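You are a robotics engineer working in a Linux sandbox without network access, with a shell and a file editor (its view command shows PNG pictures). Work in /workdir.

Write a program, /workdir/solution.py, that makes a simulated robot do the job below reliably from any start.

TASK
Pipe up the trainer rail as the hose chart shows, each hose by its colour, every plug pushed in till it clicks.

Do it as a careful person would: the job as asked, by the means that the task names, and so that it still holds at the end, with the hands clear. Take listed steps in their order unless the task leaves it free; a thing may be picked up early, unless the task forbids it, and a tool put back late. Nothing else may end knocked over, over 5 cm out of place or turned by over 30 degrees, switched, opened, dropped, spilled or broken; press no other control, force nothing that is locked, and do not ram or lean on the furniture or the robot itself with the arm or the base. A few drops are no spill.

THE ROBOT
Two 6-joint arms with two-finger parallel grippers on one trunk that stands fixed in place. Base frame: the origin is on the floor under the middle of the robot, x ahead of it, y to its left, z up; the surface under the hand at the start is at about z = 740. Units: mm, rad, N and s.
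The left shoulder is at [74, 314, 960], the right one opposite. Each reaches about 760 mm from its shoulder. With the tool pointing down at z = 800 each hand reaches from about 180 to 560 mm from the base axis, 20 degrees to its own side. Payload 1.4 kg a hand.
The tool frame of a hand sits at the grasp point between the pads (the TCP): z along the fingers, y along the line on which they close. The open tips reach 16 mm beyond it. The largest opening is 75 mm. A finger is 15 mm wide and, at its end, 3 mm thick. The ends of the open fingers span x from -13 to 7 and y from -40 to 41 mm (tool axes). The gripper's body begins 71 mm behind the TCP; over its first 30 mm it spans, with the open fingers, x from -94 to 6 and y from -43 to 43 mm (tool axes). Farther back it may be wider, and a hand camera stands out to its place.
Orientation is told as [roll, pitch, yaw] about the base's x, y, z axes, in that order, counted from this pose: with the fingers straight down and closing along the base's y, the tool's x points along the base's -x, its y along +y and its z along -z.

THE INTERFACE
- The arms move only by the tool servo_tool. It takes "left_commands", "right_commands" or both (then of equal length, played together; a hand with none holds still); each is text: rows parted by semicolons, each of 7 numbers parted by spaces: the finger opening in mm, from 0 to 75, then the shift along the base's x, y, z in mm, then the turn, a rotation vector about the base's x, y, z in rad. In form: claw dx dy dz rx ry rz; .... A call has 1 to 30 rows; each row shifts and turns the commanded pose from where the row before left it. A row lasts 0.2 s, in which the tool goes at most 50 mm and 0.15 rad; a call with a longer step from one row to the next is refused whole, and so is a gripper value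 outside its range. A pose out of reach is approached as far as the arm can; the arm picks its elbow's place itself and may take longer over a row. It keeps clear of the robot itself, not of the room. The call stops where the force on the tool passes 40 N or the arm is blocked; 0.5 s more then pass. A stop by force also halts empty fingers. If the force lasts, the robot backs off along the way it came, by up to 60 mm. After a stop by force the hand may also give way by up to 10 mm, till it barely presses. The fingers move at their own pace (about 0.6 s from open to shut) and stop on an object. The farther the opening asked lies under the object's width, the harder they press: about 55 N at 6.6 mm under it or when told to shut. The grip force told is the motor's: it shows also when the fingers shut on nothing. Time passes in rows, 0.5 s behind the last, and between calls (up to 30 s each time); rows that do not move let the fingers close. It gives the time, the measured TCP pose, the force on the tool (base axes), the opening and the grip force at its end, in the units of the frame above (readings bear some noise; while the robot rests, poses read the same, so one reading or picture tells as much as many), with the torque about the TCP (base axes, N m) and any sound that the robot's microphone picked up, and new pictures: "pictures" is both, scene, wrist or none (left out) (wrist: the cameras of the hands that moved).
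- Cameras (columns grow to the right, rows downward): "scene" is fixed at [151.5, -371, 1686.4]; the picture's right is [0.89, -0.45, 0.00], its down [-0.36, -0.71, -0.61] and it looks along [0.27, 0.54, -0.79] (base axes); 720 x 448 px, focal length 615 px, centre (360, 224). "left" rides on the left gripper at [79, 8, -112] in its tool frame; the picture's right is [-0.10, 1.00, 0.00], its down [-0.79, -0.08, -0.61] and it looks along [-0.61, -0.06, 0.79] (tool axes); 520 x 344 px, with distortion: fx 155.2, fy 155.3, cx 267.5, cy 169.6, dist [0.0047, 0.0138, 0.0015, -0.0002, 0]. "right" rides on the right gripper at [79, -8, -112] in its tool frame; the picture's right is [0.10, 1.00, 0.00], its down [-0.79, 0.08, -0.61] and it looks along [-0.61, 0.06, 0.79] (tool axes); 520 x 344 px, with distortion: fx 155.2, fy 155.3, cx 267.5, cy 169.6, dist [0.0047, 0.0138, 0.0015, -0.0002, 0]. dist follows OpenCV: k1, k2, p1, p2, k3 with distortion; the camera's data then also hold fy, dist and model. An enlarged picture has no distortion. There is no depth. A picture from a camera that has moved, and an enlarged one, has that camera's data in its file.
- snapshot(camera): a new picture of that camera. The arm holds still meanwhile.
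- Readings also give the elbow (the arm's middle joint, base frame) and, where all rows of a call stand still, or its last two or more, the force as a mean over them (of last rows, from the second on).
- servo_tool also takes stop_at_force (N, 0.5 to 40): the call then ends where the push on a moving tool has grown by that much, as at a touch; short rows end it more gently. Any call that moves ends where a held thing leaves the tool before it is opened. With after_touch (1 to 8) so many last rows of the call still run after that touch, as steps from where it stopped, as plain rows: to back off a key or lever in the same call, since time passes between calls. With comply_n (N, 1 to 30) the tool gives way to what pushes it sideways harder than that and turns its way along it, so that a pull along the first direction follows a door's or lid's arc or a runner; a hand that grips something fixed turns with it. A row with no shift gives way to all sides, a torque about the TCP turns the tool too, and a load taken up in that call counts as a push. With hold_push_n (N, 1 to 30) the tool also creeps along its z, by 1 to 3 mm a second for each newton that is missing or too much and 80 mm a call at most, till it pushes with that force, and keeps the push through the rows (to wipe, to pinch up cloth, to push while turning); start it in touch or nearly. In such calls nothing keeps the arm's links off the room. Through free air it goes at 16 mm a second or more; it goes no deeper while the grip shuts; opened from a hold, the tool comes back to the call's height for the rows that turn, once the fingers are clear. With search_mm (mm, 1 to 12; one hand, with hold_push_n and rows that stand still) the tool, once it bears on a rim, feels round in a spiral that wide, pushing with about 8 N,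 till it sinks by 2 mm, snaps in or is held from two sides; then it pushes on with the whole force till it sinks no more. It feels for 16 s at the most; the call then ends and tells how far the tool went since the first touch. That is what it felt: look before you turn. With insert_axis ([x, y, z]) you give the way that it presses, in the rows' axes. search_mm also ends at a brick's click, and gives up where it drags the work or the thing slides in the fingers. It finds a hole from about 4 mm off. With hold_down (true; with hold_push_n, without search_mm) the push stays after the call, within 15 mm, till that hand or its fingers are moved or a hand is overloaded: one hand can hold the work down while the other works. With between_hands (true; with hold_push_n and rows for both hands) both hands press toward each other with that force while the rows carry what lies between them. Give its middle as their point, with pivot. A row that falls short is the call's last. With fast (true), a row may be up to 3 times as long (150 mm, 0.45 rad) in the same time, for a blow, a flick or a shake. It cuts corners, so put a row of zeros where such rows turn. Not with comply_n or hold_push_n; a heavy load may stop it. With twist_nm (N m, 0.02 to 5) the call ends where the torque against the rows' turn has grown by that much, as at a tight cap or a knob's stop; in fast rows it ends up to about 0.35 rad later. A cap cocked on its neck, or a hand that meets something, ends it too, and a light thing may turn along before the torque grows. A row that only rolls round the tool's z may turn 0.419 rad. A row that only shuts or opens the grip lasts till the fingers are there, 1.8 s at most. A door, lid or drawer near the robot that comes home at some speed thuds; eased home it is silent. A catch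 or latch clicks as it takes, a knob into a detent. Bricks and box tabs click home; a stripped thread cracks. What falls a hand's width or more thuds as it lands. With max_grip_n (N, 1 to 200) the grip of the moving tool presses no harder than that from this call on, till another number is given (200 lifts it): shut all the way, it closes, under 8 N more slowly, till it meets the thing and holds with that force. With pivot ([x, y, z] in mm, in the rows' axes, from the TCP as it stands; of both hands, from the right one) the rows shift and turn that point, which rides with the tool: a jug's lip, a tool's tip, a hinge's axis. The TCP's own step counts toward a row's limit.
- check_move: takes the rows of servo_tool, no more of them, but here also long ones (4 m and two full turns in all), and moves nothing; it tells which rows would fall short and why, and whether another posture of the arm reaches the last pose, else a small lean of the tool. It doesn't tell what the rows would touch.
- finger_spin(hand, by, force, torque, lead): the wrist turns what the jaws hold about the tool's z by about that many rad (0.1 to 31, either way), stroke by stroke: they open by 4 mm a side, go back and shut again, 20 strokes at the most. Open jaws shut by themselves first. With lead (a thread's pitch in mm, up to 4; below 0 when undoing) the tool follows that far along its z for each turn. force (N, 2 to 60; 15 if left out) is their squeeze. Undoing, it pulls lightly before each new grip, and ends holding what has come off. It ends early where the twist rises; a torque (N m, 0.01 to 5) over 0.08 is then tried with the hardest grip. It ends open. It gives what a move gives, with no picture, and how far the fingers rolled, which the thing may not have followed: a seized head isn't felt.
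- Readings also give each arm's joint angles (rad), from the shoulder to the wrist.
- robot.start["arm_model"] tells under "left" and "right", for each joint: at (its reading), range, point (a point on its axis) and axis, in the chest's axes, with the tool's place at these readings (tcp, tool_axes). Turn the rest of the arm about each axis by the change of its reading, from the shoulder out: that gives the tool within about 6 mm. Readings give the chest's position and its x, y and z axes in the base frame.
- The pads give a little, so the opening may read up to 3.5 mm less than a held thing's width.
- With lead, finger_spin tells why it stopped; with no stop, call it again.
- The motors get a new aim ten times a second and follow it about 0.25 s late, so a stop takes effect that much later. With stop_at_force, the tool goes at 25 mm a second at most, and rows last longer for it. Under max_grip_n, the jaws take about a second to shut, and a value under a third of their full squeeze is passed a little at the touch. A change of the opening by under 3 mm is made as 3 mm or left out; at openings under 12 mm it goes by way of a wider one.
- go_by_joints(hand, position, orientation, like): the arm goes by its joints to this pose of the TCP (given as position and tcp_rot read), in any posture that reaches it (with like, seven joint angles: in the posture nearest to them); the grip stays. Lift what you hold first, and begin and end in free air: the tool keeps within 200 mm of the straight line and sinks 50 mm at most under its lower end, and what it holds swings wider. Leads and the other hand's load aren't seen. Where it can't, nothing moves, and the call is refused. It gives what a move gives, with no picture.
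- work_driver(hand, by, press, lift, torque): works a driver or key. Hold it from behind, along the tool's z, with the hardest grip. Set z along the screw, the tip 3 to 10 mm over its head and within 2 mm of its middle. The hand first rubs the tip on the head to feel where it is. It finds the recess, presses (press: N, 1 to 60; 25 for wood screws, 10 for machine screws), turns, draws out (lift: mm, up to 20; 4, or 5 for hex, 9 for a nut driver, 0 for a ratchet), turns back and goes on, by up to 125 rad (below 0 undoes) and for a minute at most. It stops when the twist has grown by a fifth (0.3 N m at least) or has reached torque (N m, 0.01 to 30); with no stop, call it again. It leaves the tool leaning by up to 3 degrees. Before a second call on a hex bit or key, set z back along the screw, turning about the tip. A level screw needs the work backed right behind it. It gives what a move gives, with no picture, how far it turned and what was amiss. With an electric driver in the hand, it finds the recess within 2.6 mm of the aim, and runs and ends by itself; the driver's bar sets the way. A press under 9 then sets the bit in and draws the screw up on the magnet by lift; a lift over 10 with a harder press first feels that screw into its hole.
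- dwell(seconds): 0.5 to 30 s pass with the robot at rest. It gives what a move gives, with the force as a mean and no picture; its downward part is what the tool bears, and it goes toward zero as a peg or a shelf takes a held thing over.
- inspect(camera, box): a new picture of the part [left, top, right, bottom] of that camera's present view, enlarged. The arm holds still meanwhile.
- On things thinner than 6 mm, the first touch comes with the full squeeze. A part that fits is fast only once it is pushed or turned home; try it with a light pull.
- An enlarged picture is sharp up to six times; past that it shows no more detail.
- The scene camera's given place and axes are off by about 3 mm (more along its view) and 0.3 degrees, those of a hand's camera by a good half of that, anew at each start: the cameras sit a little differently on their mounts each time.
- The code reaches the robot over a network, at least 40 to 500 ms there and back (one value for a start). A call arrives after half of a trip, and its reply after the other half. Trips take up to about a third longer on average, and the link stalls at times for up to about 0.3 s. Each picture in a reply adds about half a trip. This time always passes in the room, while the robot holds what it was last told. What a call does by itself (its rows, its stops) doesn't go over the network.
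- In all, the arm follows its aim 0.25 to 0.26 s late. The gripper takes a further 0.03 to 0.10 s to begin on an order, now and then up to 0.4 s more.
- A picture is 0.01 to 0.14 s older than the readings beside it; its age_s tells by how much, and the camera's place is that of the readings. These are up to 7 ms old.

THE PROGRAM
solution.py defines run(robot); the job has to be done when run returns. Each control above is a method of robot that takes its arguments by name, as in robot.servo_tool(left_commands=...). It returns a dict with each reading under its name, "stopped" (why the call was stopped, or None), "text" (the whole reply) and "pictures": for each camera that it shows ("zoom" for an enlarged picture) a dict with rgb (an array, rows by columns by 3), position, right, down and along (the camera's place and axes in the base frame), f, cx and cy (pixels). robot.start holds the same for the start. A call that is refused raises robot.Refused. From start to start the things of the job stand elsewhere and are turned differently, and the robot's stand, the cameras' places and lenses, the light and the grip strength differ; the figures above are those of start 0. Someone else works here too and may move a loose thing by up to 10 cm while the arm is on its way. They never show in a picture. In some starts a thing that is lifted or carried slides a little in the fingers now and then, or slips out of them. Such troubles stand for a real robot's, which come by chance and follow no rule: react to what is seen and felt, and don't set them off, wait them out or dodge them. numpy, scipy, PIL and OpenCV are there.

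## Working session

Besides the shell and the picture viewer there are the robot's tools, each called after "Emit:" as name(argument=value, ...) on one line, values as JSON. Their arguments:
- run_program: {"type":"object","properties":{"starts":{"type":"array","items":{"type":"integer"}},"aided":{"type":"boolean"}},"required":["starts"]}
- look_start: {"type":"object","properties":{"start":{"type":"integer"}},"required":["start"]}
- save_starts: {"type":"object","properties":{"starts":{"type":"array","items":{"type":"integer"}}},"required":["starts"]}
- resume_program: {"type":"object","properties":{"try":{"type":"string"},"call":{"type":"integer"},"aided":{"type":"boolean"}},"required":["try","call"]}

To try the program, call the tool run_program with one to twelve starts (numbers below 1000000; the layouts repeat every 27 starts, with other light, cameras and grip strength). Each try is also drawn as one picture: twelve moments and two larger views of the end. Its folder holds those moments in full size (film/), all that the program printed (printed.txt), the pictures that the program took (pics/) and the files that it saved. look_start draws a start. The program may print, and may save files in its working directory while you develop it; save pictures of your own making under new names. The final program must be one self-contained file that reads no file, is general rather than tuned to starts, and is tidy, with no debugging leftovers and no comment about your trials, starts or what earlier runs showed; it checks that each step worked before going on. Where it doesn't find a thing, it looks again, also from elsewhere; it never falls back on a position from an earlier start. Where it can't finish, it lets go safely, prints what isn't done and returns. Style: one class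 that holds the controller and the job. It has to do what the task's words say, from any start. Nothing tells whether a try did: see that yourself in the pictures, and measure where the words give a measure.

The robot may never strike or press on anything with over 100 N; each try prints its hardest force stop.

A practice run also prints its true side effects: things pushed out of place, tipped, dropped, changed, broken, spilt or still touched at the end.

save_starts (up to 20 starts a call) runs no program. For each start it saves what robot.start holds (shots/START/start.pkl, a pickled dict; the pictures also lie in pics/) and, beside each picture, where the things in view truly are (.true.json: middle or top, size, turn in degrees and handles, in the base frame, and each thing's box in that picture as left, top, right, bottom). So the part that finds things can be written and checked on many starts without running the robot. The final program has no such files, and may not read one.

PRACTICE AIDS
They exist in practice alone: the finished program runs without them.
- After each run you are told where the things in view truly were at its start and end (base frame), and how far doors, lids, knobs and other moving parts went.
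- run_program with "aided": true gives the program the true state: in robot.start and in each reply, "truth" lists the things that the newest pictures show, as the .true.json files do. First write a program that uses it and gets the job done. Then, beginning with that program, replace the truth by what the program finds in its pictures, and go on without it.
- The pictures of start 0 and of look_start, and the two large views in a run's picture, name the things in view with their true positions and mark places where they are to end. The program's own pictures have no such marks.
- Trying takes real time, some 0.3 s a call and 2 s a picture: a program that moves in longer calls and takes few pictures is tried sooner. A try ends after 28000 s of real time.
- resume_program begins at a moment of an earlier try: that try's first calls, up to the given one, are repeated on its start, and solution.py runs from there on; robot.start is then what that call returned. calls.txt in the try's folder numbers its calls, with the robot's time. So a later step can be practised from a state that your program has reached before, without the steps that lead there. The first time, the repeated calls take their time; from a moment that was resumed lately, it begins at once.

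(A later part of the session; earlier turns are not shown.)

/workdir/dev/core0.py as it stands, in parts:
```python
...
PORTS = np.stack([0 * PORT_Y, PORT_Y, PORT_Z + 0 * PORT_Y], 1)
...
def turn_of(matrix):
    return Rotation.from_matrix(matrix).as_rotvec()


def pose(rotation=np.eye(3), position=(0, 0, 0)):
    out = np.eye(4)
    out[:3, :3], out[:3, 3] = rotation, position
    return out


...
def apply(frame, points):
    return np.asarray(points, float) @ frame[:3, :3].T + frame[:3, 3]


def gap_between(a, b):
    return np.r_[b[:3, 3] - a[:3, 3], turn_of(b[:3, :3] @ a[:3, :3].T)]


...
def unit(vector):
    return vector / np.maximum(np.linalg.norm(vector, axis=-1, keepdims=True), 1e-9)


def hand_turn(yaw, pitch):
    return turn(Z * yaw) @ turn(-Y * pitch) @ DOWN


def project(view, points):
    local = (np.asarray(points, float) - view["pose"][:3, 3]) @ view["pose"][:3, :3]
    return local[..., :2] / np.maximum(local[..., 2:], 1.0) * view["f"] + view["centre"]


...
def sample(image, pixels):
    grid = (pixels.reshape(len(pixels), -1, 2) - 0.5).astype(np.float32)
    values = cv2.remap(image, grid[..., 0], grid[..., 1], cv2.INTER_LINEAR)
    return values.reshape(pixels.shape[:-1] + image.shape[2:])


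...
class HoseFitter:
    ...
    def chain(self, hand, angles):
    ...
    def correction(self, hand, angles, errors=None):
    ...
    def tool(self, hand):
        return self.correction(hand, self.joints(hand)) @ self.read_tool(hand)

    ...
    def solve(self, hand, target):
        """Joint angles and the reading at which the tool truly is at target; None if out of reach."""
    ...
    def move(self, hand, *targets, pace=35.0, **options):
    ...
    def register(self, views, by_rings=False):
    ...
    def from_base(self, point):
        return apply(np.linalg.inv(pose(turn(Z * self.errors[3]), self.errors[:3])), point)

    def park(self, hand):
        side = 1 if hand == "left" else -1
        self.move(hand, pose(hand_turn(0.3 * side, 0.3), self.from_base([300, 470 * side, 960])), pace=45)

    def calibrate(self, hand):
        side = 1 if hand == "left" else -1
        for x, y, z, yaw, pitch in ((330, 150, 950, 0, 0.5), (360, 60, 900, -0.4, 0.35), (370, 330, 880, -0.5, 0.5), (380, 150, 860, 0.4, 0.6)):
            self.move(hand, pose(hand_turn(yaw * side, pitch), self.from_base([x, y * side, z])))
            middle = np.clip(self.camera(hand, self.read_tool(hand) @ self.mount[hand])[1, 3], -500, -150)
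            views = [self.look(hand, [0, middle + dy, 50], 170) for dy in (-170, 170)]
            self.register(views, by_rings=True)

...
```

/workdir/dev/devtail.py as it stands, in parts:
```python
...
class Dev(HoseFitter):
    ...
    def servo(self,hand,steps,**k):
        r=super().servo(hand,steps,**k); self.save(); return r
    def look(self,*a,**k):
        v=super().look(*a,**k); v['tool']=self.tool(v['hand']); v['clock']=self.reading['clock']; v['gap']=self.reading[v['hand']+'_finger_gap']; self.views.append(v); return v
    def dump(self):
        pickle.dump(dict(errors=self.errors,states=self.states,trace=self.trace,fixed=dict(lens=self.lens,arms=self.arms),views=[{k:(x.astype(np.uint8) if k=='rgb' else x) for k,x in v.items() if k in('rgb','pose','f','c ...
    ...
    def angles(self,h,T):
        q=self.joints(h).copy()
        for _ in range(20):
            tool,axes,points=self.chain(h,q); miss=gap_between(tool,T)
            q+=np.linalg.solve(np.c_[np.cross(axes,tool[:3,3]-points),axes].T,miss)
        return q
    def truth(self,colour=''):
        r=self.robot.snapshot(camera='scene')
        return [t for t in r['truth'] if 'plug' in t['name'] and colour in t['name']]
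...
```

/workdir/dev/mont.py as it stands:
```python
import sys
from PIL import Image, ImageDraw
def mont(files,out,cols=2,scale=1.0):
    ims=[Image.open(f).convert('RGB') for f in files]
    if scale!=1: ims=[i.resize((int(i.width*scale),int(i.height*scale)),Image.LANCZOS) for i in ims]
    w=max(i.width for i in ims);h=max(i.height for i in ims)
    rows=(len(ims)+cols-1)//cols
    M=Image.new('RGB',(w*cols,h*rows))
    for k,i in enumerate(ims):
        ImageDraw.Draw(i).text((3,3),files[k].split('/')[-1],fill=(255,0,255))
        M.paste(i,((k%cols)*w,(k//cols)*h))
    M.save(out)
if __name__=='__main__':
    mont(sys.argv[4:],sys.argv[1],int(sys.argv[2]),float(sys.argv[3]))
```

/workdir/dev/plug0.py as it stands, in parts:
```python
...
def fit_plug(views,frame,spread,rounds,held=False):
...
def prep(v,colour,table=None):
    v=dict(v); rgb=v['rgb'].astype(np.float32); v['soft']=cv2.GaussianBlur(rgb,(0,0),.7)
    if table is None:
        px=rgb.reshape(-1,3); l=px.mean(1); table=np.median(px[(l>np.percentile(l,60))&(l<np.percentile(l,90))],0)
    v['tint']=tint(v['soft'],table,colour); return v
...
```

Emit:
resume_program(try="011_start4", call=63)

```text
start 4: the program ran to its end; ended at 62 s after 4 calls; force stops 0; side effects: yellow hose a is still touched; picture: runs/017_start4/film.png
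truly, at the start (base frame, mm): red hose middle [364.0, 77.0, 744.0]; red hose plug middle [440.0, 159.0, 748.0], turned -74.0 degrees; red hose plug middle [472.0, 47.0, 748.0], turned -74.0 degrees; blue hose middle [348.0, 461.0, 744.0]; blue hose plug middle [458.0, 476.0, 748.0], turned -113.0 degrees; blue hose plug middle [412.0, 370.0, 748.0], turned -113.0 degrees; yellow hose middle [325.0, 254.0, 744.0]; yellow hose plug middle [420.0, 312.0, 748.0], turned -90.0 degrees; yellow hose plug middle [420.0, 196.0, 748.0], turned -90.0 degrees; green hose middle [419.0, -154.0, 744.0]; green hose plug middle [497.0, -74.0, 748.0], turned -76.0 degrees; green hose plug middle [526.0, -187.0, 748.0], turned -75.0 degrees; black hose middle [371.0, -103.0, 746.0]; black hose plug middle [447.0, -21.0, 748.0], turned -73.0 degrees; black hose plug middle [478.0, -132.0, 748.0], turned -74.0 degrees
truly, at the end (base frame, mm): red hose middle [364.0, 77.0, 744.0]; red hose plug middle [440.0, 159.0, 748.0], turned -74.0 degrees; red hose plug middle [472.0, 47.0, 748.0], turned -74.0 degrees; blue hose middle [348.0, 461.0, 744.0]; blue hose plug middle [458.0, 476.0, 748.0], turned -113.0 degrees; blue hose plug middle [412.0, 370.0, 748.0], turned -113.0 degrees; yellow hose middle [398.0, 217.0, 758.0]; yellow hose plug middle [523.0, 230.0, 782.0], turned -90.0 degrees; yellow hose plug middle [453.0, 178.0, 748.0], turned -77.0 degrees; green hose middle [419.0, -154.0, 744.0]; green hose plug middle [497.0, -74.0, 748.0], turned -76.0 degrees; green hose plug middle [526.0, -187.0, 748.0], turned -75.0 degrees; black hose middle [371.0, -103.0, 746.0]; black hose plug middle [447.0, -21.0, 748.0], turned -73.0 degrees; black hose plug middle [478.0,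 -132.0, 748.0], turned -74.0 degrees; hose chart middle [812.0, 132.0, 873.0], turned -101.0 degrees
44 register left [-0.1 -0.3  0.1] [0.02 0.08 0.04] 63 65
44 a tip [ 7.38 -0.04  0.55] [-0.004 -0.016 -0.002] G [ 4.24 -0.86  9.63] 51 53 [0.6, -0.5, 0.8]
dq [-0.0011 -0.0023 -0.0049 -0.0235  0.003   0.0001] [0.18 0.63 1.83 0.13 1.69 0.17]
6 [ 0.82 -0.03  0.58] [9.08 0.9  1.85] [-0.22 -2.13 -2.69 -1.44  0.1   0.02]
50 left [ -24.4 -198.4   52. ] [-0.007 -0.561  0.012] F [-4.6, 0.2, -2.7] gap 14.1 56.9 None ['stops so far: 1']
10 [ 0.73 -0.01  0.68] [11.41  1.53  2.68] [-0.54 -2.38 -4.33 -2.52  0.17  0.06]
56 left [ -22.1 -197.8   53. ] [-0.004 -0.556  0.011] F [-10.2, 0.4, -1.3] gap 14.1 57.1 None ['stops so far: 1']
13 [0.67 0.01 0.74] [ 6.5  -0.08  0.51] [-0.45 -0.3  -0.29 -0.17  0.15 -0.01]
62 left [ -26.3 -199.1   52.8] [-0.001 -0.497 -0.001] F [-0.4, -0.9, -0.4] gap 14.1 57.1 stopped in row 25 (left hand): the arm was blocked; the commanded pose is now the measured one ['stops so far: 2', 'stopped in row 25 (left hand): the arm was blocked; the commanded pose is now the measured one']
```

```bash
cd /workdir/dev; cat > exp7.py <<'EOF'

import sys; sys.path.insert(0,'/workdir/dev')
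import plug0
def run(robot):
    s=Dev(robot,resume='011_start4')
    s.note=lambda *w: None if 'register' in w else print('%.0f'%s.reading['clock'],*w,flush=True)
    try:
        h='left'; P=0.5; port=PORTS[3]
        G=pose(hand_turn(0,P).T,[4.4,-.7,9.6])
        def see(width=170):
            nonlocal G
            v=s.look(h,port-[10,0,0],width); s.register([v]); v=plug0.prep(v,'yellow')
            F,H,m,n=plug0.fit_plug([v],s.tool(h)@G,np.diag([2,2,2,.05,.05,.05])**2,(2,1,.5,.3,.3),True)
            F=pose(position=1.4*unit(F[:3,3]-v['pose'][:3,3]))@F
            G=np.linalg.inv(s.tool(h))@F
            return F
        def tip(): return apply(s.tool(h)@G,[32,0,0])-port
        def goal(x,off=(0,0)): return pose(position=port+[x-32,*off])@np.linalg.inv(G)
        def enter():
            see(); log=[]
            if tip()[0]>3: return
            s.move(h,goal(-8),pace=15); see(); off=np.zeros(2)
            for k in range(12):
                s.move(h,goal(-4,off),goal(-3.9,off),goal(7,off),pace=5); t0=tip(); see(); t=tip(); log.append(np.round(t,1).tolist())
                if t[0]>2.5: break
                off=off-t[1:]*(1 if k==0 else .6)
            print('enter',log,np.round(off,1))
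        K=np.array([80,80,80,10,10,10.])
        def push(ws,**k):
            q0=s.angles(h,s.solve(h,goal(12))[1]); tool,axes,points=s.chain(h,q0)
            C=np.linalg.inv(s.correction(h,q0)); p=apply(C,port+[12,0,0])
            J=np.cross(axes,p-points)@C[:3,:3]/1000
            T=[s.aim[h]]+[s.chain(h,q0+J@w/K)[0] for w in ws]
            r=s.servo(h,[gap_between(a,b) for a,b in zip(T,T[1:])],**k); return r.get('heard'),(r['stopped'] or '')[11:17],np.round(tip(),1).tolist()
        def prof(f,up,hold,down): return f*np.r_[np.linspace(0,1,up+1)[1:],[1]*hold,np.linspace(1,0,down+1)[1:]]
        def plain(f,fz=0): return push([[a,0,fz*a/f] for a in prof(f,7,2,7)])
        def wig(f):
            a=prof(f,6,8,6); z=np.r_[[0]*6,2,4,2,0,-2,-4,-2,0,[0]*6]
            return push(np.c_[a,0*a,z])
        def held(f): return push([[a,0,0] for a in prof(f,7,10,7)],hold_push_n=1,insert_axis=[0,1,0])
        for name,fn in (('plain',plain),('up',lambda f:plain(f,3)),('down',lambda f:plain(f,-3)),('wig',wig),('held',held),('down6',lambda f:plain(f,-6))):
            for f in (16,18,20,22,24,27):
                if tip()[0]<3: enter()
                r=fn(f); print(name,f,*r)
                if r[0]: break
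            see(); print('  G',np.round(G[:3,3],1),np.round(turn_of(G[:3,:3]@hand_turn(0,P)),3),np.round(tip(),1))
            for f in (-11,-13,-15,-18):
                if not r[0] or tip()[0]<8: break
                r2=push([[a,0,0] for a in prof(f,4,1,1)[:-1]]+[[f*.7,0,0],[-3,0,0]])
                if r2[0]: print(' pull',f,*r2)
            enter()
    finally: s.dump()
EOF
cat core0.py devtail.py exp7.py > ../solution.py
```

```text
(no output)
```

Emit:
resume_program(try="011_start4", call=63)

```text
start 4: the program crashed; ended at 58 s after 6 calls; force stops 0; side effects: yellow hose a is still touched; picture: runs/018_start4/film.png
truly, at the start (base frame, mm): red hose middle [364.0, 77.0, 744.0]; red hose plug middle [440.0, 159.0, 748.0], turned -74.0 degrees; red hose plug middle [472.0, 47.0, 748.0], turned -74.0 degrees; blue hose middle [348.0, 461.0, 744.0]; blue hose plug middle [458.0, 476.0, 748.0], turned -113.0 degrees; blue hose plug middle [412.0, 370.0, 748.0], turned -113.0 degrees; yellow hose middle [325.0, 254.0, 744.0]; yellow hose plug middle [420.0, 312.0, 748.0], turned -90.0 degrees; yellow hose plug middle [420.0, 196.0, 748.0], turned -90.0 degrees; green hose middle [419.0, -154.0, 744.0]; green hose plug middle [497.0, -74.0, 748.0], turned -76.0 degrees; green hose plug middle [526.0, -187.0, 748.0], turned -75.0 degrees; black hose middle [371.0, -103.0, 746.0]; black hose plug middle [447.0, -21.0, 748.0], turned -73.0 degrees; black hose plug middle [478.0, -132.0, 748.0], turned -74.0 degrees
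truly, at the end (base frame, mm): red hose middle [364.0, 77.0, 744.0]; red hose plug middle [440.0, 159.0, 748.0], turned -74.0 degrees; red hose plug middle [472.0, 47.0, 748.0], turned -74.0 degrees; blue hose middle [348.0, 461.0, 744.0]; blue hose plug middle [458.0, 476.0, 748.0], turned -113.0 degrees; blue hose plug middle [412.0, 370.0, 748.0], turned -113.0 degrees; yellow hose middle [402.0, 221.0, 756.0]; yellow hose plug middle [528.0, 230.0, 782.0], turned -90.0 degrees; yellow hose plug middle [456.0, 178.0, 748.0], turned -81.0 degrees; green hose middle [419.0, -154.0, 744.0]; green hose plug middle [497.0, -74.0, 748.0], turned -76.0 degrees; green hose plug middle [526.0, -187.0, 748.0], turned -75.0 degrees; black hose middle [371.0, -103.0, 746.0]; black hose plug middle [447.0, -21.0, 748.0], turned -73.0 degrees; black hose plug middle [478.0, -132.0, 748.0], turned -74.0 degrees; hose chart middle [812.0, 132.0, 873.0], turned -101.0 degrees
plain 16 None  [10.7, 0.7, 1.1]
plain 18 None  [10.8, -0.1, 1.4]
plain 20 snap  [14.5, 0.4, 1.3]
  G [ 4.  -0.6 10.4] [0.001 0.023 0.004] [15.  -0.1 -0.1]
Traceback (most recent call last):
  File "solution.py", line 466, in run
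    r2=push([[a,0,0] for a in prof(f,4,1,1)[:-1]]+[[f*.7,0,0],[-3,0,0]])
  File "solution.py", line 451, in push
    r=s.servo(h,[gap_between(a,b) for a,b in zip(T,T[1:])],**k); return r.get('heard'),(r['stopped'] or '')[11:17],np.round(tip(),1).tolist()
  File "solution.py", line 397, in servo
    r=super().servo(hand,steps,**k); self.save(); return r
  File "solution.py", line 252, in servo
    self.reading = self.robot.servo_tool(**{hand + "_commands": rows}, **options)
                   ~~~~~~~~~~~~~~~~~~~~~^^^^^^^^^^^^^^^^^^^^^^^^^^^^^^^^^^^^^^^^^
Refused: row 7 steps farther than a row can; nothing moved

During handling of the above exception, another exception occurred:

Traceback (most recent call last):
  File "solution.py", line 469, in run
    finally: s.dump()
             ~~~~~~^^
  File "solution.py", line 401, in dump
    pickle.dump(dict(errors=self.errors,states=self.states,trace=self.trace,fixed=dict(lens=self.lens,arms=self.arms),views=[{k:(x.astype(np.uint8) if k=='rgb' else x) for k,x in v.items() if k in('rgb','pose','f','centre','hand','tool','clock','gap','read','tag','truth')} for v in self.views]),open('views.pkl','wb'))
    ~~~~~~~~~~~^^^^^^^^^^^^^^^^^^^^^^^^^^^^^^^^^^^^^^^^^^^^^^^^^^^^^^^^^^^^^^^^^^^^^^^^^^^^^^^^^^^^^^^^^^^^^^^^^^^^^^^^^^^^^^^^^^^^^^^^^^^^^^^^^^^^^^^^^^^^^^^^^^^^^^^^^^^^^^^^^^^^^^^^^^^^^^^^^^^^^^^^^^^^^^^^^^^^^^^^^^^^^^^^^^^^^^^^^^^^^^^^^^^^^^^^^^^^^^^^^^^^^^^^^^^^^^^^^^^^^^^^^^^^^^^^^^^^^^^^^^^^^^^^^^^^^^^^^^^^^^^^
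AttributeError: Can't get local object 'run.<locals>.<lambda>'
```

```bash
cd /workdir/dev; python3 - <<'EOF'
s=open('exp7.py').read()
s=s.replace("push([[a,0,0] for a in prof(f,4,1,1)[:-1]]+[[f*.7,0,0],[-3,0,0]])","push([[a,0,0] for a in prof(f,5,1,5)[:-1]])")
s=s.replace("    s.note=lambda *w: None if 'register' in w else print('%.0f'%s.reading['clock'],*w,flush=True)\n","    Dev.note=lambda s,*w: None if 'register' in w else print('%.0f'%s.reading['clock'],*w,flush=True)\n")
open('exp7.py','w').write(s)
EOF
cat core0.py devtail.py exp7.py > ../solution.py
```

```text
(no output)
```

Emit:
resume_program(try="011_start4", call=63)

```text
start 4: the program ran to its end; ended at 159 s after 68 calls; force stops 0; side effects: yellow hose a is still touched; picture: runs/019_start4/film.png
truly, at the start (base frame, mm): red hose middle [364.0, 77.0, 744.0]; red hose plug middle [440.0, 159.0, 748.0], turned -74.0 degrees; red hose plug middle [472.0, 47.0, 748.0], turned -74.0 degrees; blue hose middle [348.0, 461.0, 744.0]; blue hose plug middle [458.0, 476.0, 748.0], turned -113.0 degrees; blue hose plug middle [412.0, 370.0, 748.0], turned -113.0 degrees; yellow hose middle [325.0, 254.0, 744.0]; yellow hose plug middle [420.0, 312.0, 748.0], turned -90.0 degrees; yellow hose plug middle [420.0, 196.0, 748.0], turned -90.0 degrees; green hose middle [419.0, -154.0, 744.0]; green hose plug middle [497.0, -74.0, 748.0], turned -76.0 degrees; green hose plug middle [526.0, -187.0, 748.0], turned -75.0 degrees; black hose middle [371.0, -103.0, 746.0]; black hose plug middle [447.0, -21.0, 748.0], turned -73.0 degrees; black hose plug middle [478.0, -132.0, 748.0], turned -74.0 degrees
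truly, at the end (base frame, mm): red hose middle [364.0, 77.0, 744.0]; red hose plug middle [440.0, 159.0, 748.0], turned -74.0 degrees; red hose plug middle [472.0, 47.0, 748.0], turned -74.0 degrees; blue hose middle [348.0, 461.0, 744.0]; blue hose plug middle [458.0, 476.0, 748.0], turned -113.0 degrees; blue hose plug middle [412.0, 370.0, 748.0], turned -113.0 degrees; yellow hose middle [410.0, 218.0, 759.0]; yellow hose plug middle [530.0, 236.0, 791.0], turned -89.0 degrees; yellow hose plug middle [475.0, 178.0, 748.0], turned -80.0 degrees; green hose middle [419.0, -154.0, 744.0]; green hose plug middle [497.0, -74.0, 748.0], turned -76.0 degrees; green hose plug middle [526.0, -187.0, 748.0], turned -75.0 degrees; black hose middle [371.0, -103.0, 746.0]; black hose plug middle [447.0, -21.0, 748.0], turned -73.0 degrees; black hose plug middle [478.0, -132.0, 748.0], turned -74.0 degrees; hose chart middle [812.0, 132.0, 873.0], turned -101.0 degrees
plain 16 snap  [14.7, 0.6, 1.2]
  G [ 3.5 -1.1 11. ] [-0.002  0.021  0.004] [15.7 -0.1 -0.2]
 pull -13 pop  [-7.3, 1.0, -14.1]
enter [[3.4, -0.2, -0.2]] [0. 0.]
up 16 None  [11.9, 0.5, -0.0]
up 18 snap  [15.8, 0.1, -0.1]
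  G [ 3.7 -0.9 10.7] [-0.002  0.022  0.004] [15.4 -0.1 -0.2]
 pull -13 pop  [-8.2, 1.8, -14.4]
enter [[0.6, 1.9, -0.9], [3.2, -0.1, -0.2]] [-1.9  0.9]
down 16 None  [11.3, -0.2, 0.1]
down 18 None  [11.8, 0.5, -0.1]
down 20 snap  [15.7, -0.6, 0.8]
  G [ 4.1 -0.4 11. ] [ 0.007  0.016 -0.003] [15.3 -0.  -0.1]
 pull -11 pop  [-2.4, 2.2, -5.7]
enter [[3.3, 0.0, -0.1]] [0. 0.]
wig 16 None  [10.9, 0.4, -0.1]
wig 18 snap  [15.6, 0.7, -0.0]
  G [ 4.  -0.7 10.7] [0.005 0.017 0.002] [15.4 -0.  -0.1]
 pull -11 pop  [-3.2, 3.0, -8.2]
enter [[0.4, 2.1, -2.0], [0.4, 1.8, -0.6], [2.4, 0.2, 0.2], [3.2, -0.2, -0.1]] [-3.2  2.3]
held 16 None  [11.6, 1.6, -0.3]
held 18 snap  [15.8, 1.7, 0.1]
  G [ 4.2 -0.8 11.3] [0.001 0.016 0.003] [15.6 -0.1 -0.2]
 pull -13 pop  [-11.7, 18.2, -15.3]
enter [[7.6, 17.8, 4.1]] [0. 0.]
down6 16 None  [12.4, 18.0, 0.1]
down6 18 None  [13.1, 18.6, 0.5]
down6 20 None  [11.9, 18.6, 0.3]
down6 22 None  [12.0, 18.2, 1.4]
down6 24 None  [12.8, 17.9, 0.8]
down6 27 None row 10 [-4.9, 20.0, -6.2]
155 register FAILED left
  G [-1.  -1.9 11.7] [ 0.01  -0.011 -0.004] [-0.4 19.3 -3.8]
155 register FAILED left
enter [[14.7, 6.4, 9.9]] [0. 0.]
```

```bash
cd /workdir; python3 dev/mont.py dev/m.png 6 0.45 $(for i in $(seq 0 35); do echo shots/$i/pics/000_scene.png; done) 2>&1 | tail -2; ls shots/5 shots/5/pics
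```

```text
shots/5:
pics
start.pkl

shots/5/pics:
000_left.json
000_left.png
000_left.true.json
000_right.json
000_right.png
000_right.true.json
000_scene.json
000_scene.png
000_scene.true.json
```

View /workdir/dev/m.png

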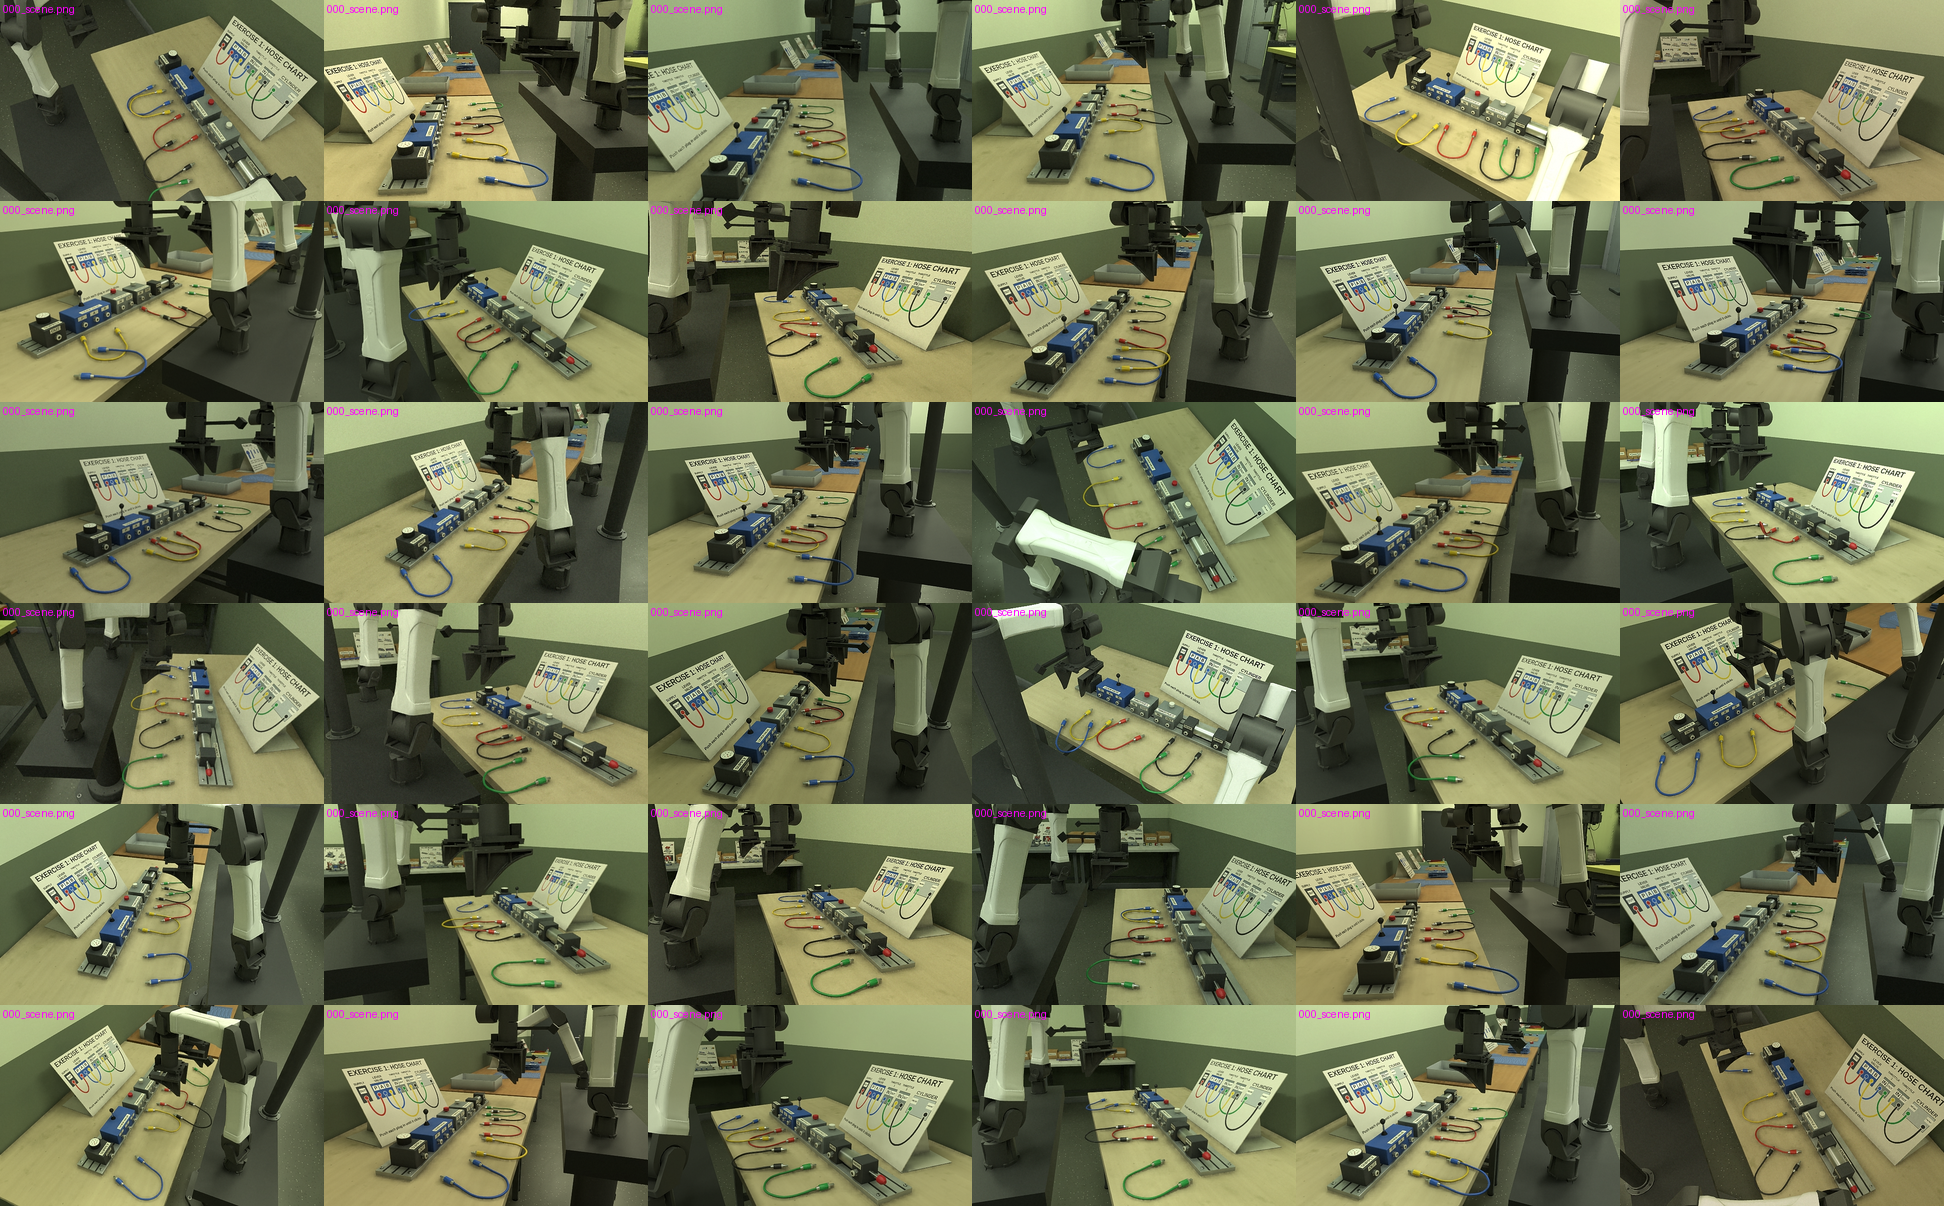

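```bash
cd /workdir/dev; cat > exp8.py <<'EOF'

def run(robot):
    s=Dev(robot)
    try:
        for h,other,ys in (('left','right',(80,-120,-320)),('right','left',(-320,-520,-720))):
            s.park(other); s.calibrate(h)
            for y in ys:
                s.move(h,pose(hand_turn(0,.15),[-165,y,190]),pace=45)
                v=s.look(h,[-150,y,0],260); v['tag']='survey'
                for dy in (-80,80): s.look(h,[-130,y+dy,0],173)['tag']='half'
        s.park('right')
        v['truth']=[(t['name'].split()[0],s.from_base(t['centre']),t['yaw'],t['tilt']) for t in s.truth()]
    finally: s.dump()
EOF
cat core0.py devtail.py exp8.py > ../solution.py
```

```text
(no output)
```

Emit:
run_program(starts=[0,3,15,17], aided=true)

```text
start 0: the program ran to its end; ended at 40 s after 52 calls; force stops 0; side effects: none; picture: runs/020_start0/film.png
truly, at the start (base frame, mm): red hose middle [414.0, 102.0, 744.0]; red hose plug middle [504.0, 168.0, 748.0], turned -85.0 degrees; red hose plug middle [514.0, 52.0, 748.0], turned -85.0 degrees; blue hose middle [387.0, 297.0, 744.0]; blue hose plug middle [468.0, 363.0, 748.0], turned -85.0 degrees; blue hose plug middle [496.0, 250.0, 748.0], turned -88.0 degrees; yellow hose middle [392.0, 285.0, 746.0]; yellow hose plug middle [495.0, 321.0, 748.0], turned -103.0 degrees; yellow hose plug middle [475.0, 207.0, 748.0], turned -103.0 degrees; green hose middle [283.0, -120.0, 742.0]; green hose plug middle [389.0, -85.0, 748.0], turned -103.0 degrees; green hose plug middle [362.0, -198.0, 748.0], turned -103.0 degrees; black hose middle [326.0, 7.0, 744.0]; black hose plug middle [415.0, 74.0, 748.0], turned -84.0 degrees; black hose plug middle [428.0, -41.0, 748.0], turned -85.0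 degrees
truly, at the end (base frame, mm): red hose middle [414.0, 102.0, 744.0]; red hose plug middle [504.0, 168.0, 748.0], turned -85.0 degrees; red hose plug middle [514.0, 52.0, 748.0], turned -85.0 degrees; blue hose middle [387.0, 297.0, 744.0]; blue hose plug middle [468.0, 363.0, 748.0], turned -85.0 degrees; blue hose plug middle [496.0, 250.0, 748.0], turned -88.0 degrees; yellow hose middle [392.0, 285.0, 746.0]; yellow hose plug middle [495.0, 321.0, 748.0], turned -103.0 degrees; yellow hose plug middle [475.0, 207.0, 748.0], turned -103.0 degrees; green hose middle [283.0, -120.0, 742.0]; green hose plug middle [389.0, -85.0, 748.0], turned -103.0 degrees; green hose plug middle [362.0, -198.0, 748.0], turned -103.0 degrees; black hose middle [326.0, 7.0, 744.0]; black hose plug middle [415.0, 74.0, 748.0], turned -84.0 degrees; black hose plug middle [428.0, -41.0, 748.0], turned -85.0 degrees
5 rings 13 [np.int64(11), np.int64(11), np.int64(11), np.int64(4), np.int64(4), np.int64(4), np.int64(4), np.int64(4)]
5 register left [-21.  -62.7   1.5] [0.31 0.05 0.9 ] 477 479
7 rings 8 [np.int64(8), np.int64(8), np.int64(8)]
7 register left [-2.4  0.2 -2.3] [ 0.24 -0.19  0.1 ] 350 351
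9 rings 7 [np.int64(6), np.int64(6), np.int64(2), np.int64(0)]
9 register left [ 0.5 -1.5  0.5] [-0.17  0.06 -0.07] 320 330
12 rings 8 [np.int64(7), np.int64(7), np.int64(0)]
12 register left [-0.9 -0.3 -0.4] [-0.03 -0.03 -0.12] 331 332
24 rings 11 [np.int64(11), np.int64(11), np.int64(9)]
24 register right [ 1.7 -5.2 -0.9] [1.04 1.59 1.  ] 418 421
26 rings 7 [np.int64(5), np.int64(5), np.int64(5)]
26 register right [ 1.6 -0.5 -2.5] [-0.17  0.02 -0.07] 282 283
29 rings 6 [np.int64(2), np.int64(2), np.int64(2)]
29 register FAILED right
31 rings 5 [np.int64(4), np.int64(4), np.int64(3)]
31 register right [ 1.3 -0.7  1. ] [ 0.09 -0.05  0.23] 235 236

start 3: the program ran to its end; ended at 55 s after 52 calls; force stops 0; side effects: none; picture: runs/020_start3/film.png
truly, at the start (base frame, mm): red hose middle [359.0, -70.0, 744.0]; red hose plug middle [436.0, 2.0, 748.0], turned -81.0 degrees; red hose plug middle [455.0, -112.0, 748.0], turned -81.0 degrees; blue hose middle [326.0, 421.0, 744.0]; blue hose plug middle [434.0, 447.0, 748.0], turned -108.0 degrees; blue hose plug middle [399.0, 337.0, 748.0], turned -108.0 degrees; yellow hose middle [360.0, 99.0, 744.0]; yellow hose plug middle [428.0, 172.0, 748.0], turned -66.0 degrees; yellow hose plug middle [475.0, 66.0, 748.0], turned -66.0 degrees; green hose middle [301.0, -271.0, 744.0]; green hose plug middle [412.0, -269.0, 748.0], turned -121.0 degrees; green hose plug middle [353.0, -369.0, 748.0], turned -121.0 degrees; black hose middle [224.0, 23.0, 739.0]; black hose plug middle [331.0, 54.0, 748.0], turned -105.0 degrees; black hose plug middle [300.0, -58.0, 748.0], turned -105.0 degrees
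truly, at the end (base frame, mm): red hose middle [359.0, -70.0, 744.0]; red hose plug middle [436.0, 2.0, 748.0], turned -81.0 degrees; red hose plug middle [455.0, -112.0, 748.0], turned -81.0 degrees; blue hose middle [326.0, 421.0, 744.0]; blue hose plug middle [434.0, 447.0, 748.0], turned -108.0 degrees; blue hose plug middle [399.0, 337.0, 748.0], turned -108.0 degrees; yellow hose middle [360.0, 99.0, 744.0]; yellow hose plug middle [428.0, 172.0, 748.0], turned -66.0 degrees; yellow hose plug middle [475.0, 66.0, 748.0], turned -66.0 degrees; green hose middle [301.0, -271.0, 744.0]; green hose plug middle [412.0, -269.0, 748.0], turned -121.0 degrees; green hose plug middle [353.0, -369.0, 748.0], turned -121.0 degrees; black hose middle [224.0, 23.0, 739.0]; black hose plug middle [331.0, 54.0, 748.0], turned -105.0 degrees; black hose plug middle [300.0, -58.0, 748.0], turned -105.0 degrees
4 rings 10 [np.int64(10), np.int64(10), np.int64(10), np.int64(5), np.int64(5), np.int64(5), np.int64(5), np.int64(4)]
4 register left [33.9 -4.  -3.2] [1.01 2.93 1.27] 521 521
7 rings 9 [np.int64(9), np.int64(9), np.int64(9)]
7 register left [ 0.  -0.1  2.4] [0.35 0.05 0.14] 416 416
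11 rings 11 [np.int64(11), np.int64(11), np.int64(11)]
11 register left [ 1.6 -1.   0.1] [-0.49  0.1  -0.05] 494 499
15 rings 8 [np.int64(7), np.int64(7), np.int64(1)]
15 register left [ 1.4 -0.1 -0.2] [-0.03  0.15 -0.07] 356 359
32 rings 10 [np.int64(8), np.int64(8), np.int64(3), np.int64(2), np.int64(1)]
32 register right [-23.9  -3.8   2.4] [ 1.3   0.7  -0.66] 422 422
35 rings 7 [np.int64(7), np.int64(6), np.int64(5)]
35 register right [-0.8 -0.9 -3.5] [-0.19 -0.1  -0.08] 318 319
39 rings 7 [np.int64(7), np.int64(6), np.int64(6)]
39 register right [ 3.2 -0.4  1.1] [ 0.13 -0.1   0.19] 344 357
42 rings 5 [np.int64(5), np.int64(5), np.int64(5)]
42 register right [0.2 0.8 0.1] [ 0.08  0.03 -0.03] 247 250

start 15: the program ran to its end; ended at 46 s after 52 calls; force stops 0; side effects: none; picture: runs/020_start15/film.png
truly, at the start (base frame, mm): red hose middle [346.0, -48.0, 744.0]; red hose plug middle [450.0, -9.0, 748.0], turned -99.0 degrees; red hose plug middle [431.0, -120.0, 748.0], turned -102.0 degrees; blue hose middle [366.0, 312.0, 744.0]; blue hose plug middle [459.0, 374.0, 748.0], turned -88.0 degrees; blue hose plug middle [463.0, 258.0, 748.0], turned -88.0 degrees; yellow hose middle [294.0, 108.0, 741.0]; yellow hose plug middle [416.0, 154.0, 748.0], turned -91.0 degrees; yellow hose plug middle [349.0, 11.0, 753.0], turned -115.0 degrees; green hose middle [388.0, -277.0, 746.0]; green hose plug middle [477.0, -208.0, 748.0], turned -82.0 degrees; green hose plug middle [488.0, -323.0, 748.0], turned -83.0 degrees; black hose middle [414.0, -218.0, 744.0]; black hose plug middle [512.0, -163.0, 748.0], turned -91.0 degrees; black hose plug middle [507.0, -279.0, 748.0], turned -92.0 degrees
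truly, at the end (base frame, mm): red hose middle [346.0, -48.0, 744.0]; red hose plug middle [450.0, -9.0, 748.0], turned -99.0 degrees; red hose plug middle [431.0, -120.0, 748.0], turned -102.0 degrees; blue hose middle [366.0, 312.0, 744.0]; blue hose plug middle [459.0, 374.0, 748.0], turned -88.0 degrees; blue hose plug middle [463.0, 258.0, 748.0], turned -88.0 degrees; yellow hose middle [294.0, 108.0, 741.0]; yellow hose plug middle [416.0, 154.0, 748.0], turned -91.0 degrees; yellow hose plug middle [349.0, 11.0, 753.0], turned -115.0 degrees; green hose middle [388.0, -277.0, 746.0]; green hose plug middle [477.0, -208.0, 748.0], turned -82.0 degrees; green hose plug middle [488.0, -323.0, 748.0], turned -83.0 degrees; black hose middle [414.0, -218.0, 744.0]; black hose plug middle [512.0, -163.0, 748.0], turned -91.0 degrees; black hose plug middle [507.0, -279.0, 748.0], turned -92.0 degrees
3 rings 9 [np.int64(9), np.int64(9), np.int64(9), np.int64(5), np.int64(5), np.int64(5), np.int64(4), np.int64(4)]
3 register left [-24.2  90.8   2.3] [-0.4   0.63  0.9 ] 473 477
6 rings 6 [np.int64(6), np.int64(6), np.int64(6), np.int64(4)]
6 register left [-0.7  1.5 -1.5] [ 0.35 -0.12  0.26] 334 334
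9 rings 8 [np.int64(8), np.int64(8), np.int64(8)]
9 register left [2.8 0.1 1.3] [ 0.08  0.28 -0.05] 356 360
12 rings 5 [np.int64(5), np.int64(5), np.int64(5)]
12 register left [-0.9  0.3  0. ] [-0.19 -0.02  0.1 ] 308 308
27 rings 9 [np.int64(9), np.int64(9), np.int64(9), np.int64(3), np.int64(3), np.int64(3)]
27 register right [ 4.9 -6.6 -0.4] [-2.04  2.98 -0.64] 480 480
29 rings 7 [np.int64(7), np.int64(6), np.int64(6)]
29 register right [ 0.4 -0.8  1.6] [-0.33  0.14 -0.07] 339 339
33 rings 10 [np.int64(8), np.int64(8), np.int64(1)]
33 register right [2.3 0.8 1.6] [-0.13 -0.33  0.12] 338 343
36 rings 7 [np.int64(7), np.int64(7), np.int64(7)]
36 register right [1.5 0.  0.5] [ 0.14  0.24 -0.01] 337 338

start 17: the program ran to its end; ended at 55 s after 52 calls; force stops 0; side effects: none; picture: runs/020_start17/film.png
truly, at the start (base frame, mm): red hose middle [427.0, -116.0, 762.0]; red hose plug middle [472.0, -72.0, 748.0], turned -73.0 degrees; red hose plug middle [506.0, -183.0, 748.0], turned -73.0 degrees; blue hose middle [414.0, 388.0, 744.0]; blue hose plug middle [524.0, 407.0, 748.0], turned -112.0 degrees; blue hose plug middle [481.0, 299.0, 748.0], turned -112.0 degrees; yellow hose middle [343.0, 184.0, 744.0]; yellow hose plug middle [454.0, 192.0, 748.0], turned -117.0 degrees; yellow hose plug middle [401.0, 89.0, 748.0], turned -117.0 degrees; green hose middle [373.0, -343.0, 744.0]; green hose plug middle [483.0, -324.0, 748.0], turned -112.0 degrees; green hose plug middle [440.0, -432.0, 748.0], turned -112.0 degrees; black hose middle [342.0, -10.0, 744.0]; black hose plug middle [453.0, 1.0, 748.0], turned -116.0 degrees; black hose plug middle [403.0, -104.0, 748.0], turned -116.0 degrees
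truly, at the end (base frame, mm): red hose middle [427.0, -116.0, 762.0]; red hose plug middle [472.0, -72.0, 748.0], turned -73.0 degrees; red hose plug middle [506.0, -183.0, 748.0], turned -73.0 degrees; blue hose middle [414.0, 388.0, 744.0]; blue hose plug middle [524.0, 407.0, 748.0], turned -112.0 degrees; blue hose plug middle [481.0, 299.0, 748.0], turned -112.0 degrees; yellow hose middle [343.0, 184.0, 744.0]; yellow hose plug middle [454.0, 192.0, 748.0], turned -117.0 degrees; yellow hose plug middle [401.0, 89.0, 748.0], turned -117.0 degrees; green hose middle [373.0, -343.0, 744.0]; green hose plug middle [483.0, -324.0, 748.0], turned -112.0 degrees; green hose plug middle [440.0, -432.0, 748.0], turned -112.0 degrees; black hose middle [342.0, -10.0, 744.0]; black hose plug middle [453.0, 1.0, 748.0], turned -116.0 degrees; black hose plug middle [403.0, -104.0, 748.0], turned -116.0 degrees
4 rings 9 [np.int64(9), np.int64(9), np.int64(9), np.int64(4), np.int64(4), np.int64(4), np.int64(4), np.int64(4)]
4 register left [-15.   45.5   0.7] [ 3.36  2.98 -0.05] 501 502
7 rings 8 [np.int64(8), np.int64(8), np.int64(8)]
7 register left [-1.   0.5  1.2] [0.32 0.15 0.04] 432 432
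11 rings 10 [np.int64(9), np.int64(9), np.int64(1)]
11 register left [ 2.  -0.5  0.4] [-0.35  0.4  -0.12] 391 395
14 rings 7 [np.int64(7), np.int64(7), np.int64(7)]
14 register left [ 1.1 -0.6 -0.3] [ 0.04  0.02 -0.02] 353 355
32 rings 10 [np.int64(9), np.int64(9), np.int64(8), np.int64(4), np.int64(4)]
32 register right [-14.6   0.7   1.2] [ 0.83  1.73 -0.32] 359 371
35 rings 7 [np.int64(7), np.int64(6), np.int64(6)]
35 register right [-0.9 -0.2 -2.7] [-0.15 -0.13 -0.1 ] 255 261
38 rings 7 [np.int64(5), np.int64(4), np.int64(1)]
38 register right [2.8 1.  0.2] [ 0.31 -0.24  0.19] 243 270
42 rings 6 [np.int64(5), np.int64(5), np.int64(5)]
42 register right [ 0.8 -0.8 -0.8] [-0.01 -0.02 -0.05] 219 221
```

```bash
cd /workdir/dev; cat > sv1.py <<'EOF'
import pickle,sys
from core0 import *
rows=[];raw=[]
for run in sys.argv[1:]:
    D=pickle.load(open('../runs/%s/views.pkl'%run,'rb'))
    V=[v for v in D['views'] if v.get('tag')=='survey']
    ys,xs=np.meshgrid(np.arange(280.,-900,-.8),np.arange(60.,-300,-.8)); P=np.stack([xs,ys,0*xs+7],-1)
    best=np.full(xs.shape,1e9); out=np.zeros(xs.shape+(3,),np.uint8)
    for v in V:
        px=project(v,P); ok=(px>0).all(-1)&(px<[520,347]).all(-1); d=np.where(ok,np.abs(ys-v['pose'][1,3]),1e9)
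        im=sample(v['rgb'],px); m=d<best; out[m]=im[m]; best=np.minimum(best,d)
    rows.append(out)
cv2.imwrite('m.png',np.vstack(rows)[...,::-1])
cv2.imwrite('m2.png',np.vstack([np.hstack([v['rgb'] for v in D['views'] if v.get('tag') in('survey','half')][k:k+3]) for k in (3,12)])[...,::-1])
EOF
python3 sv1.py 020_start0 020_start3 020_start15 020_start17
```

```text
(no output)
```

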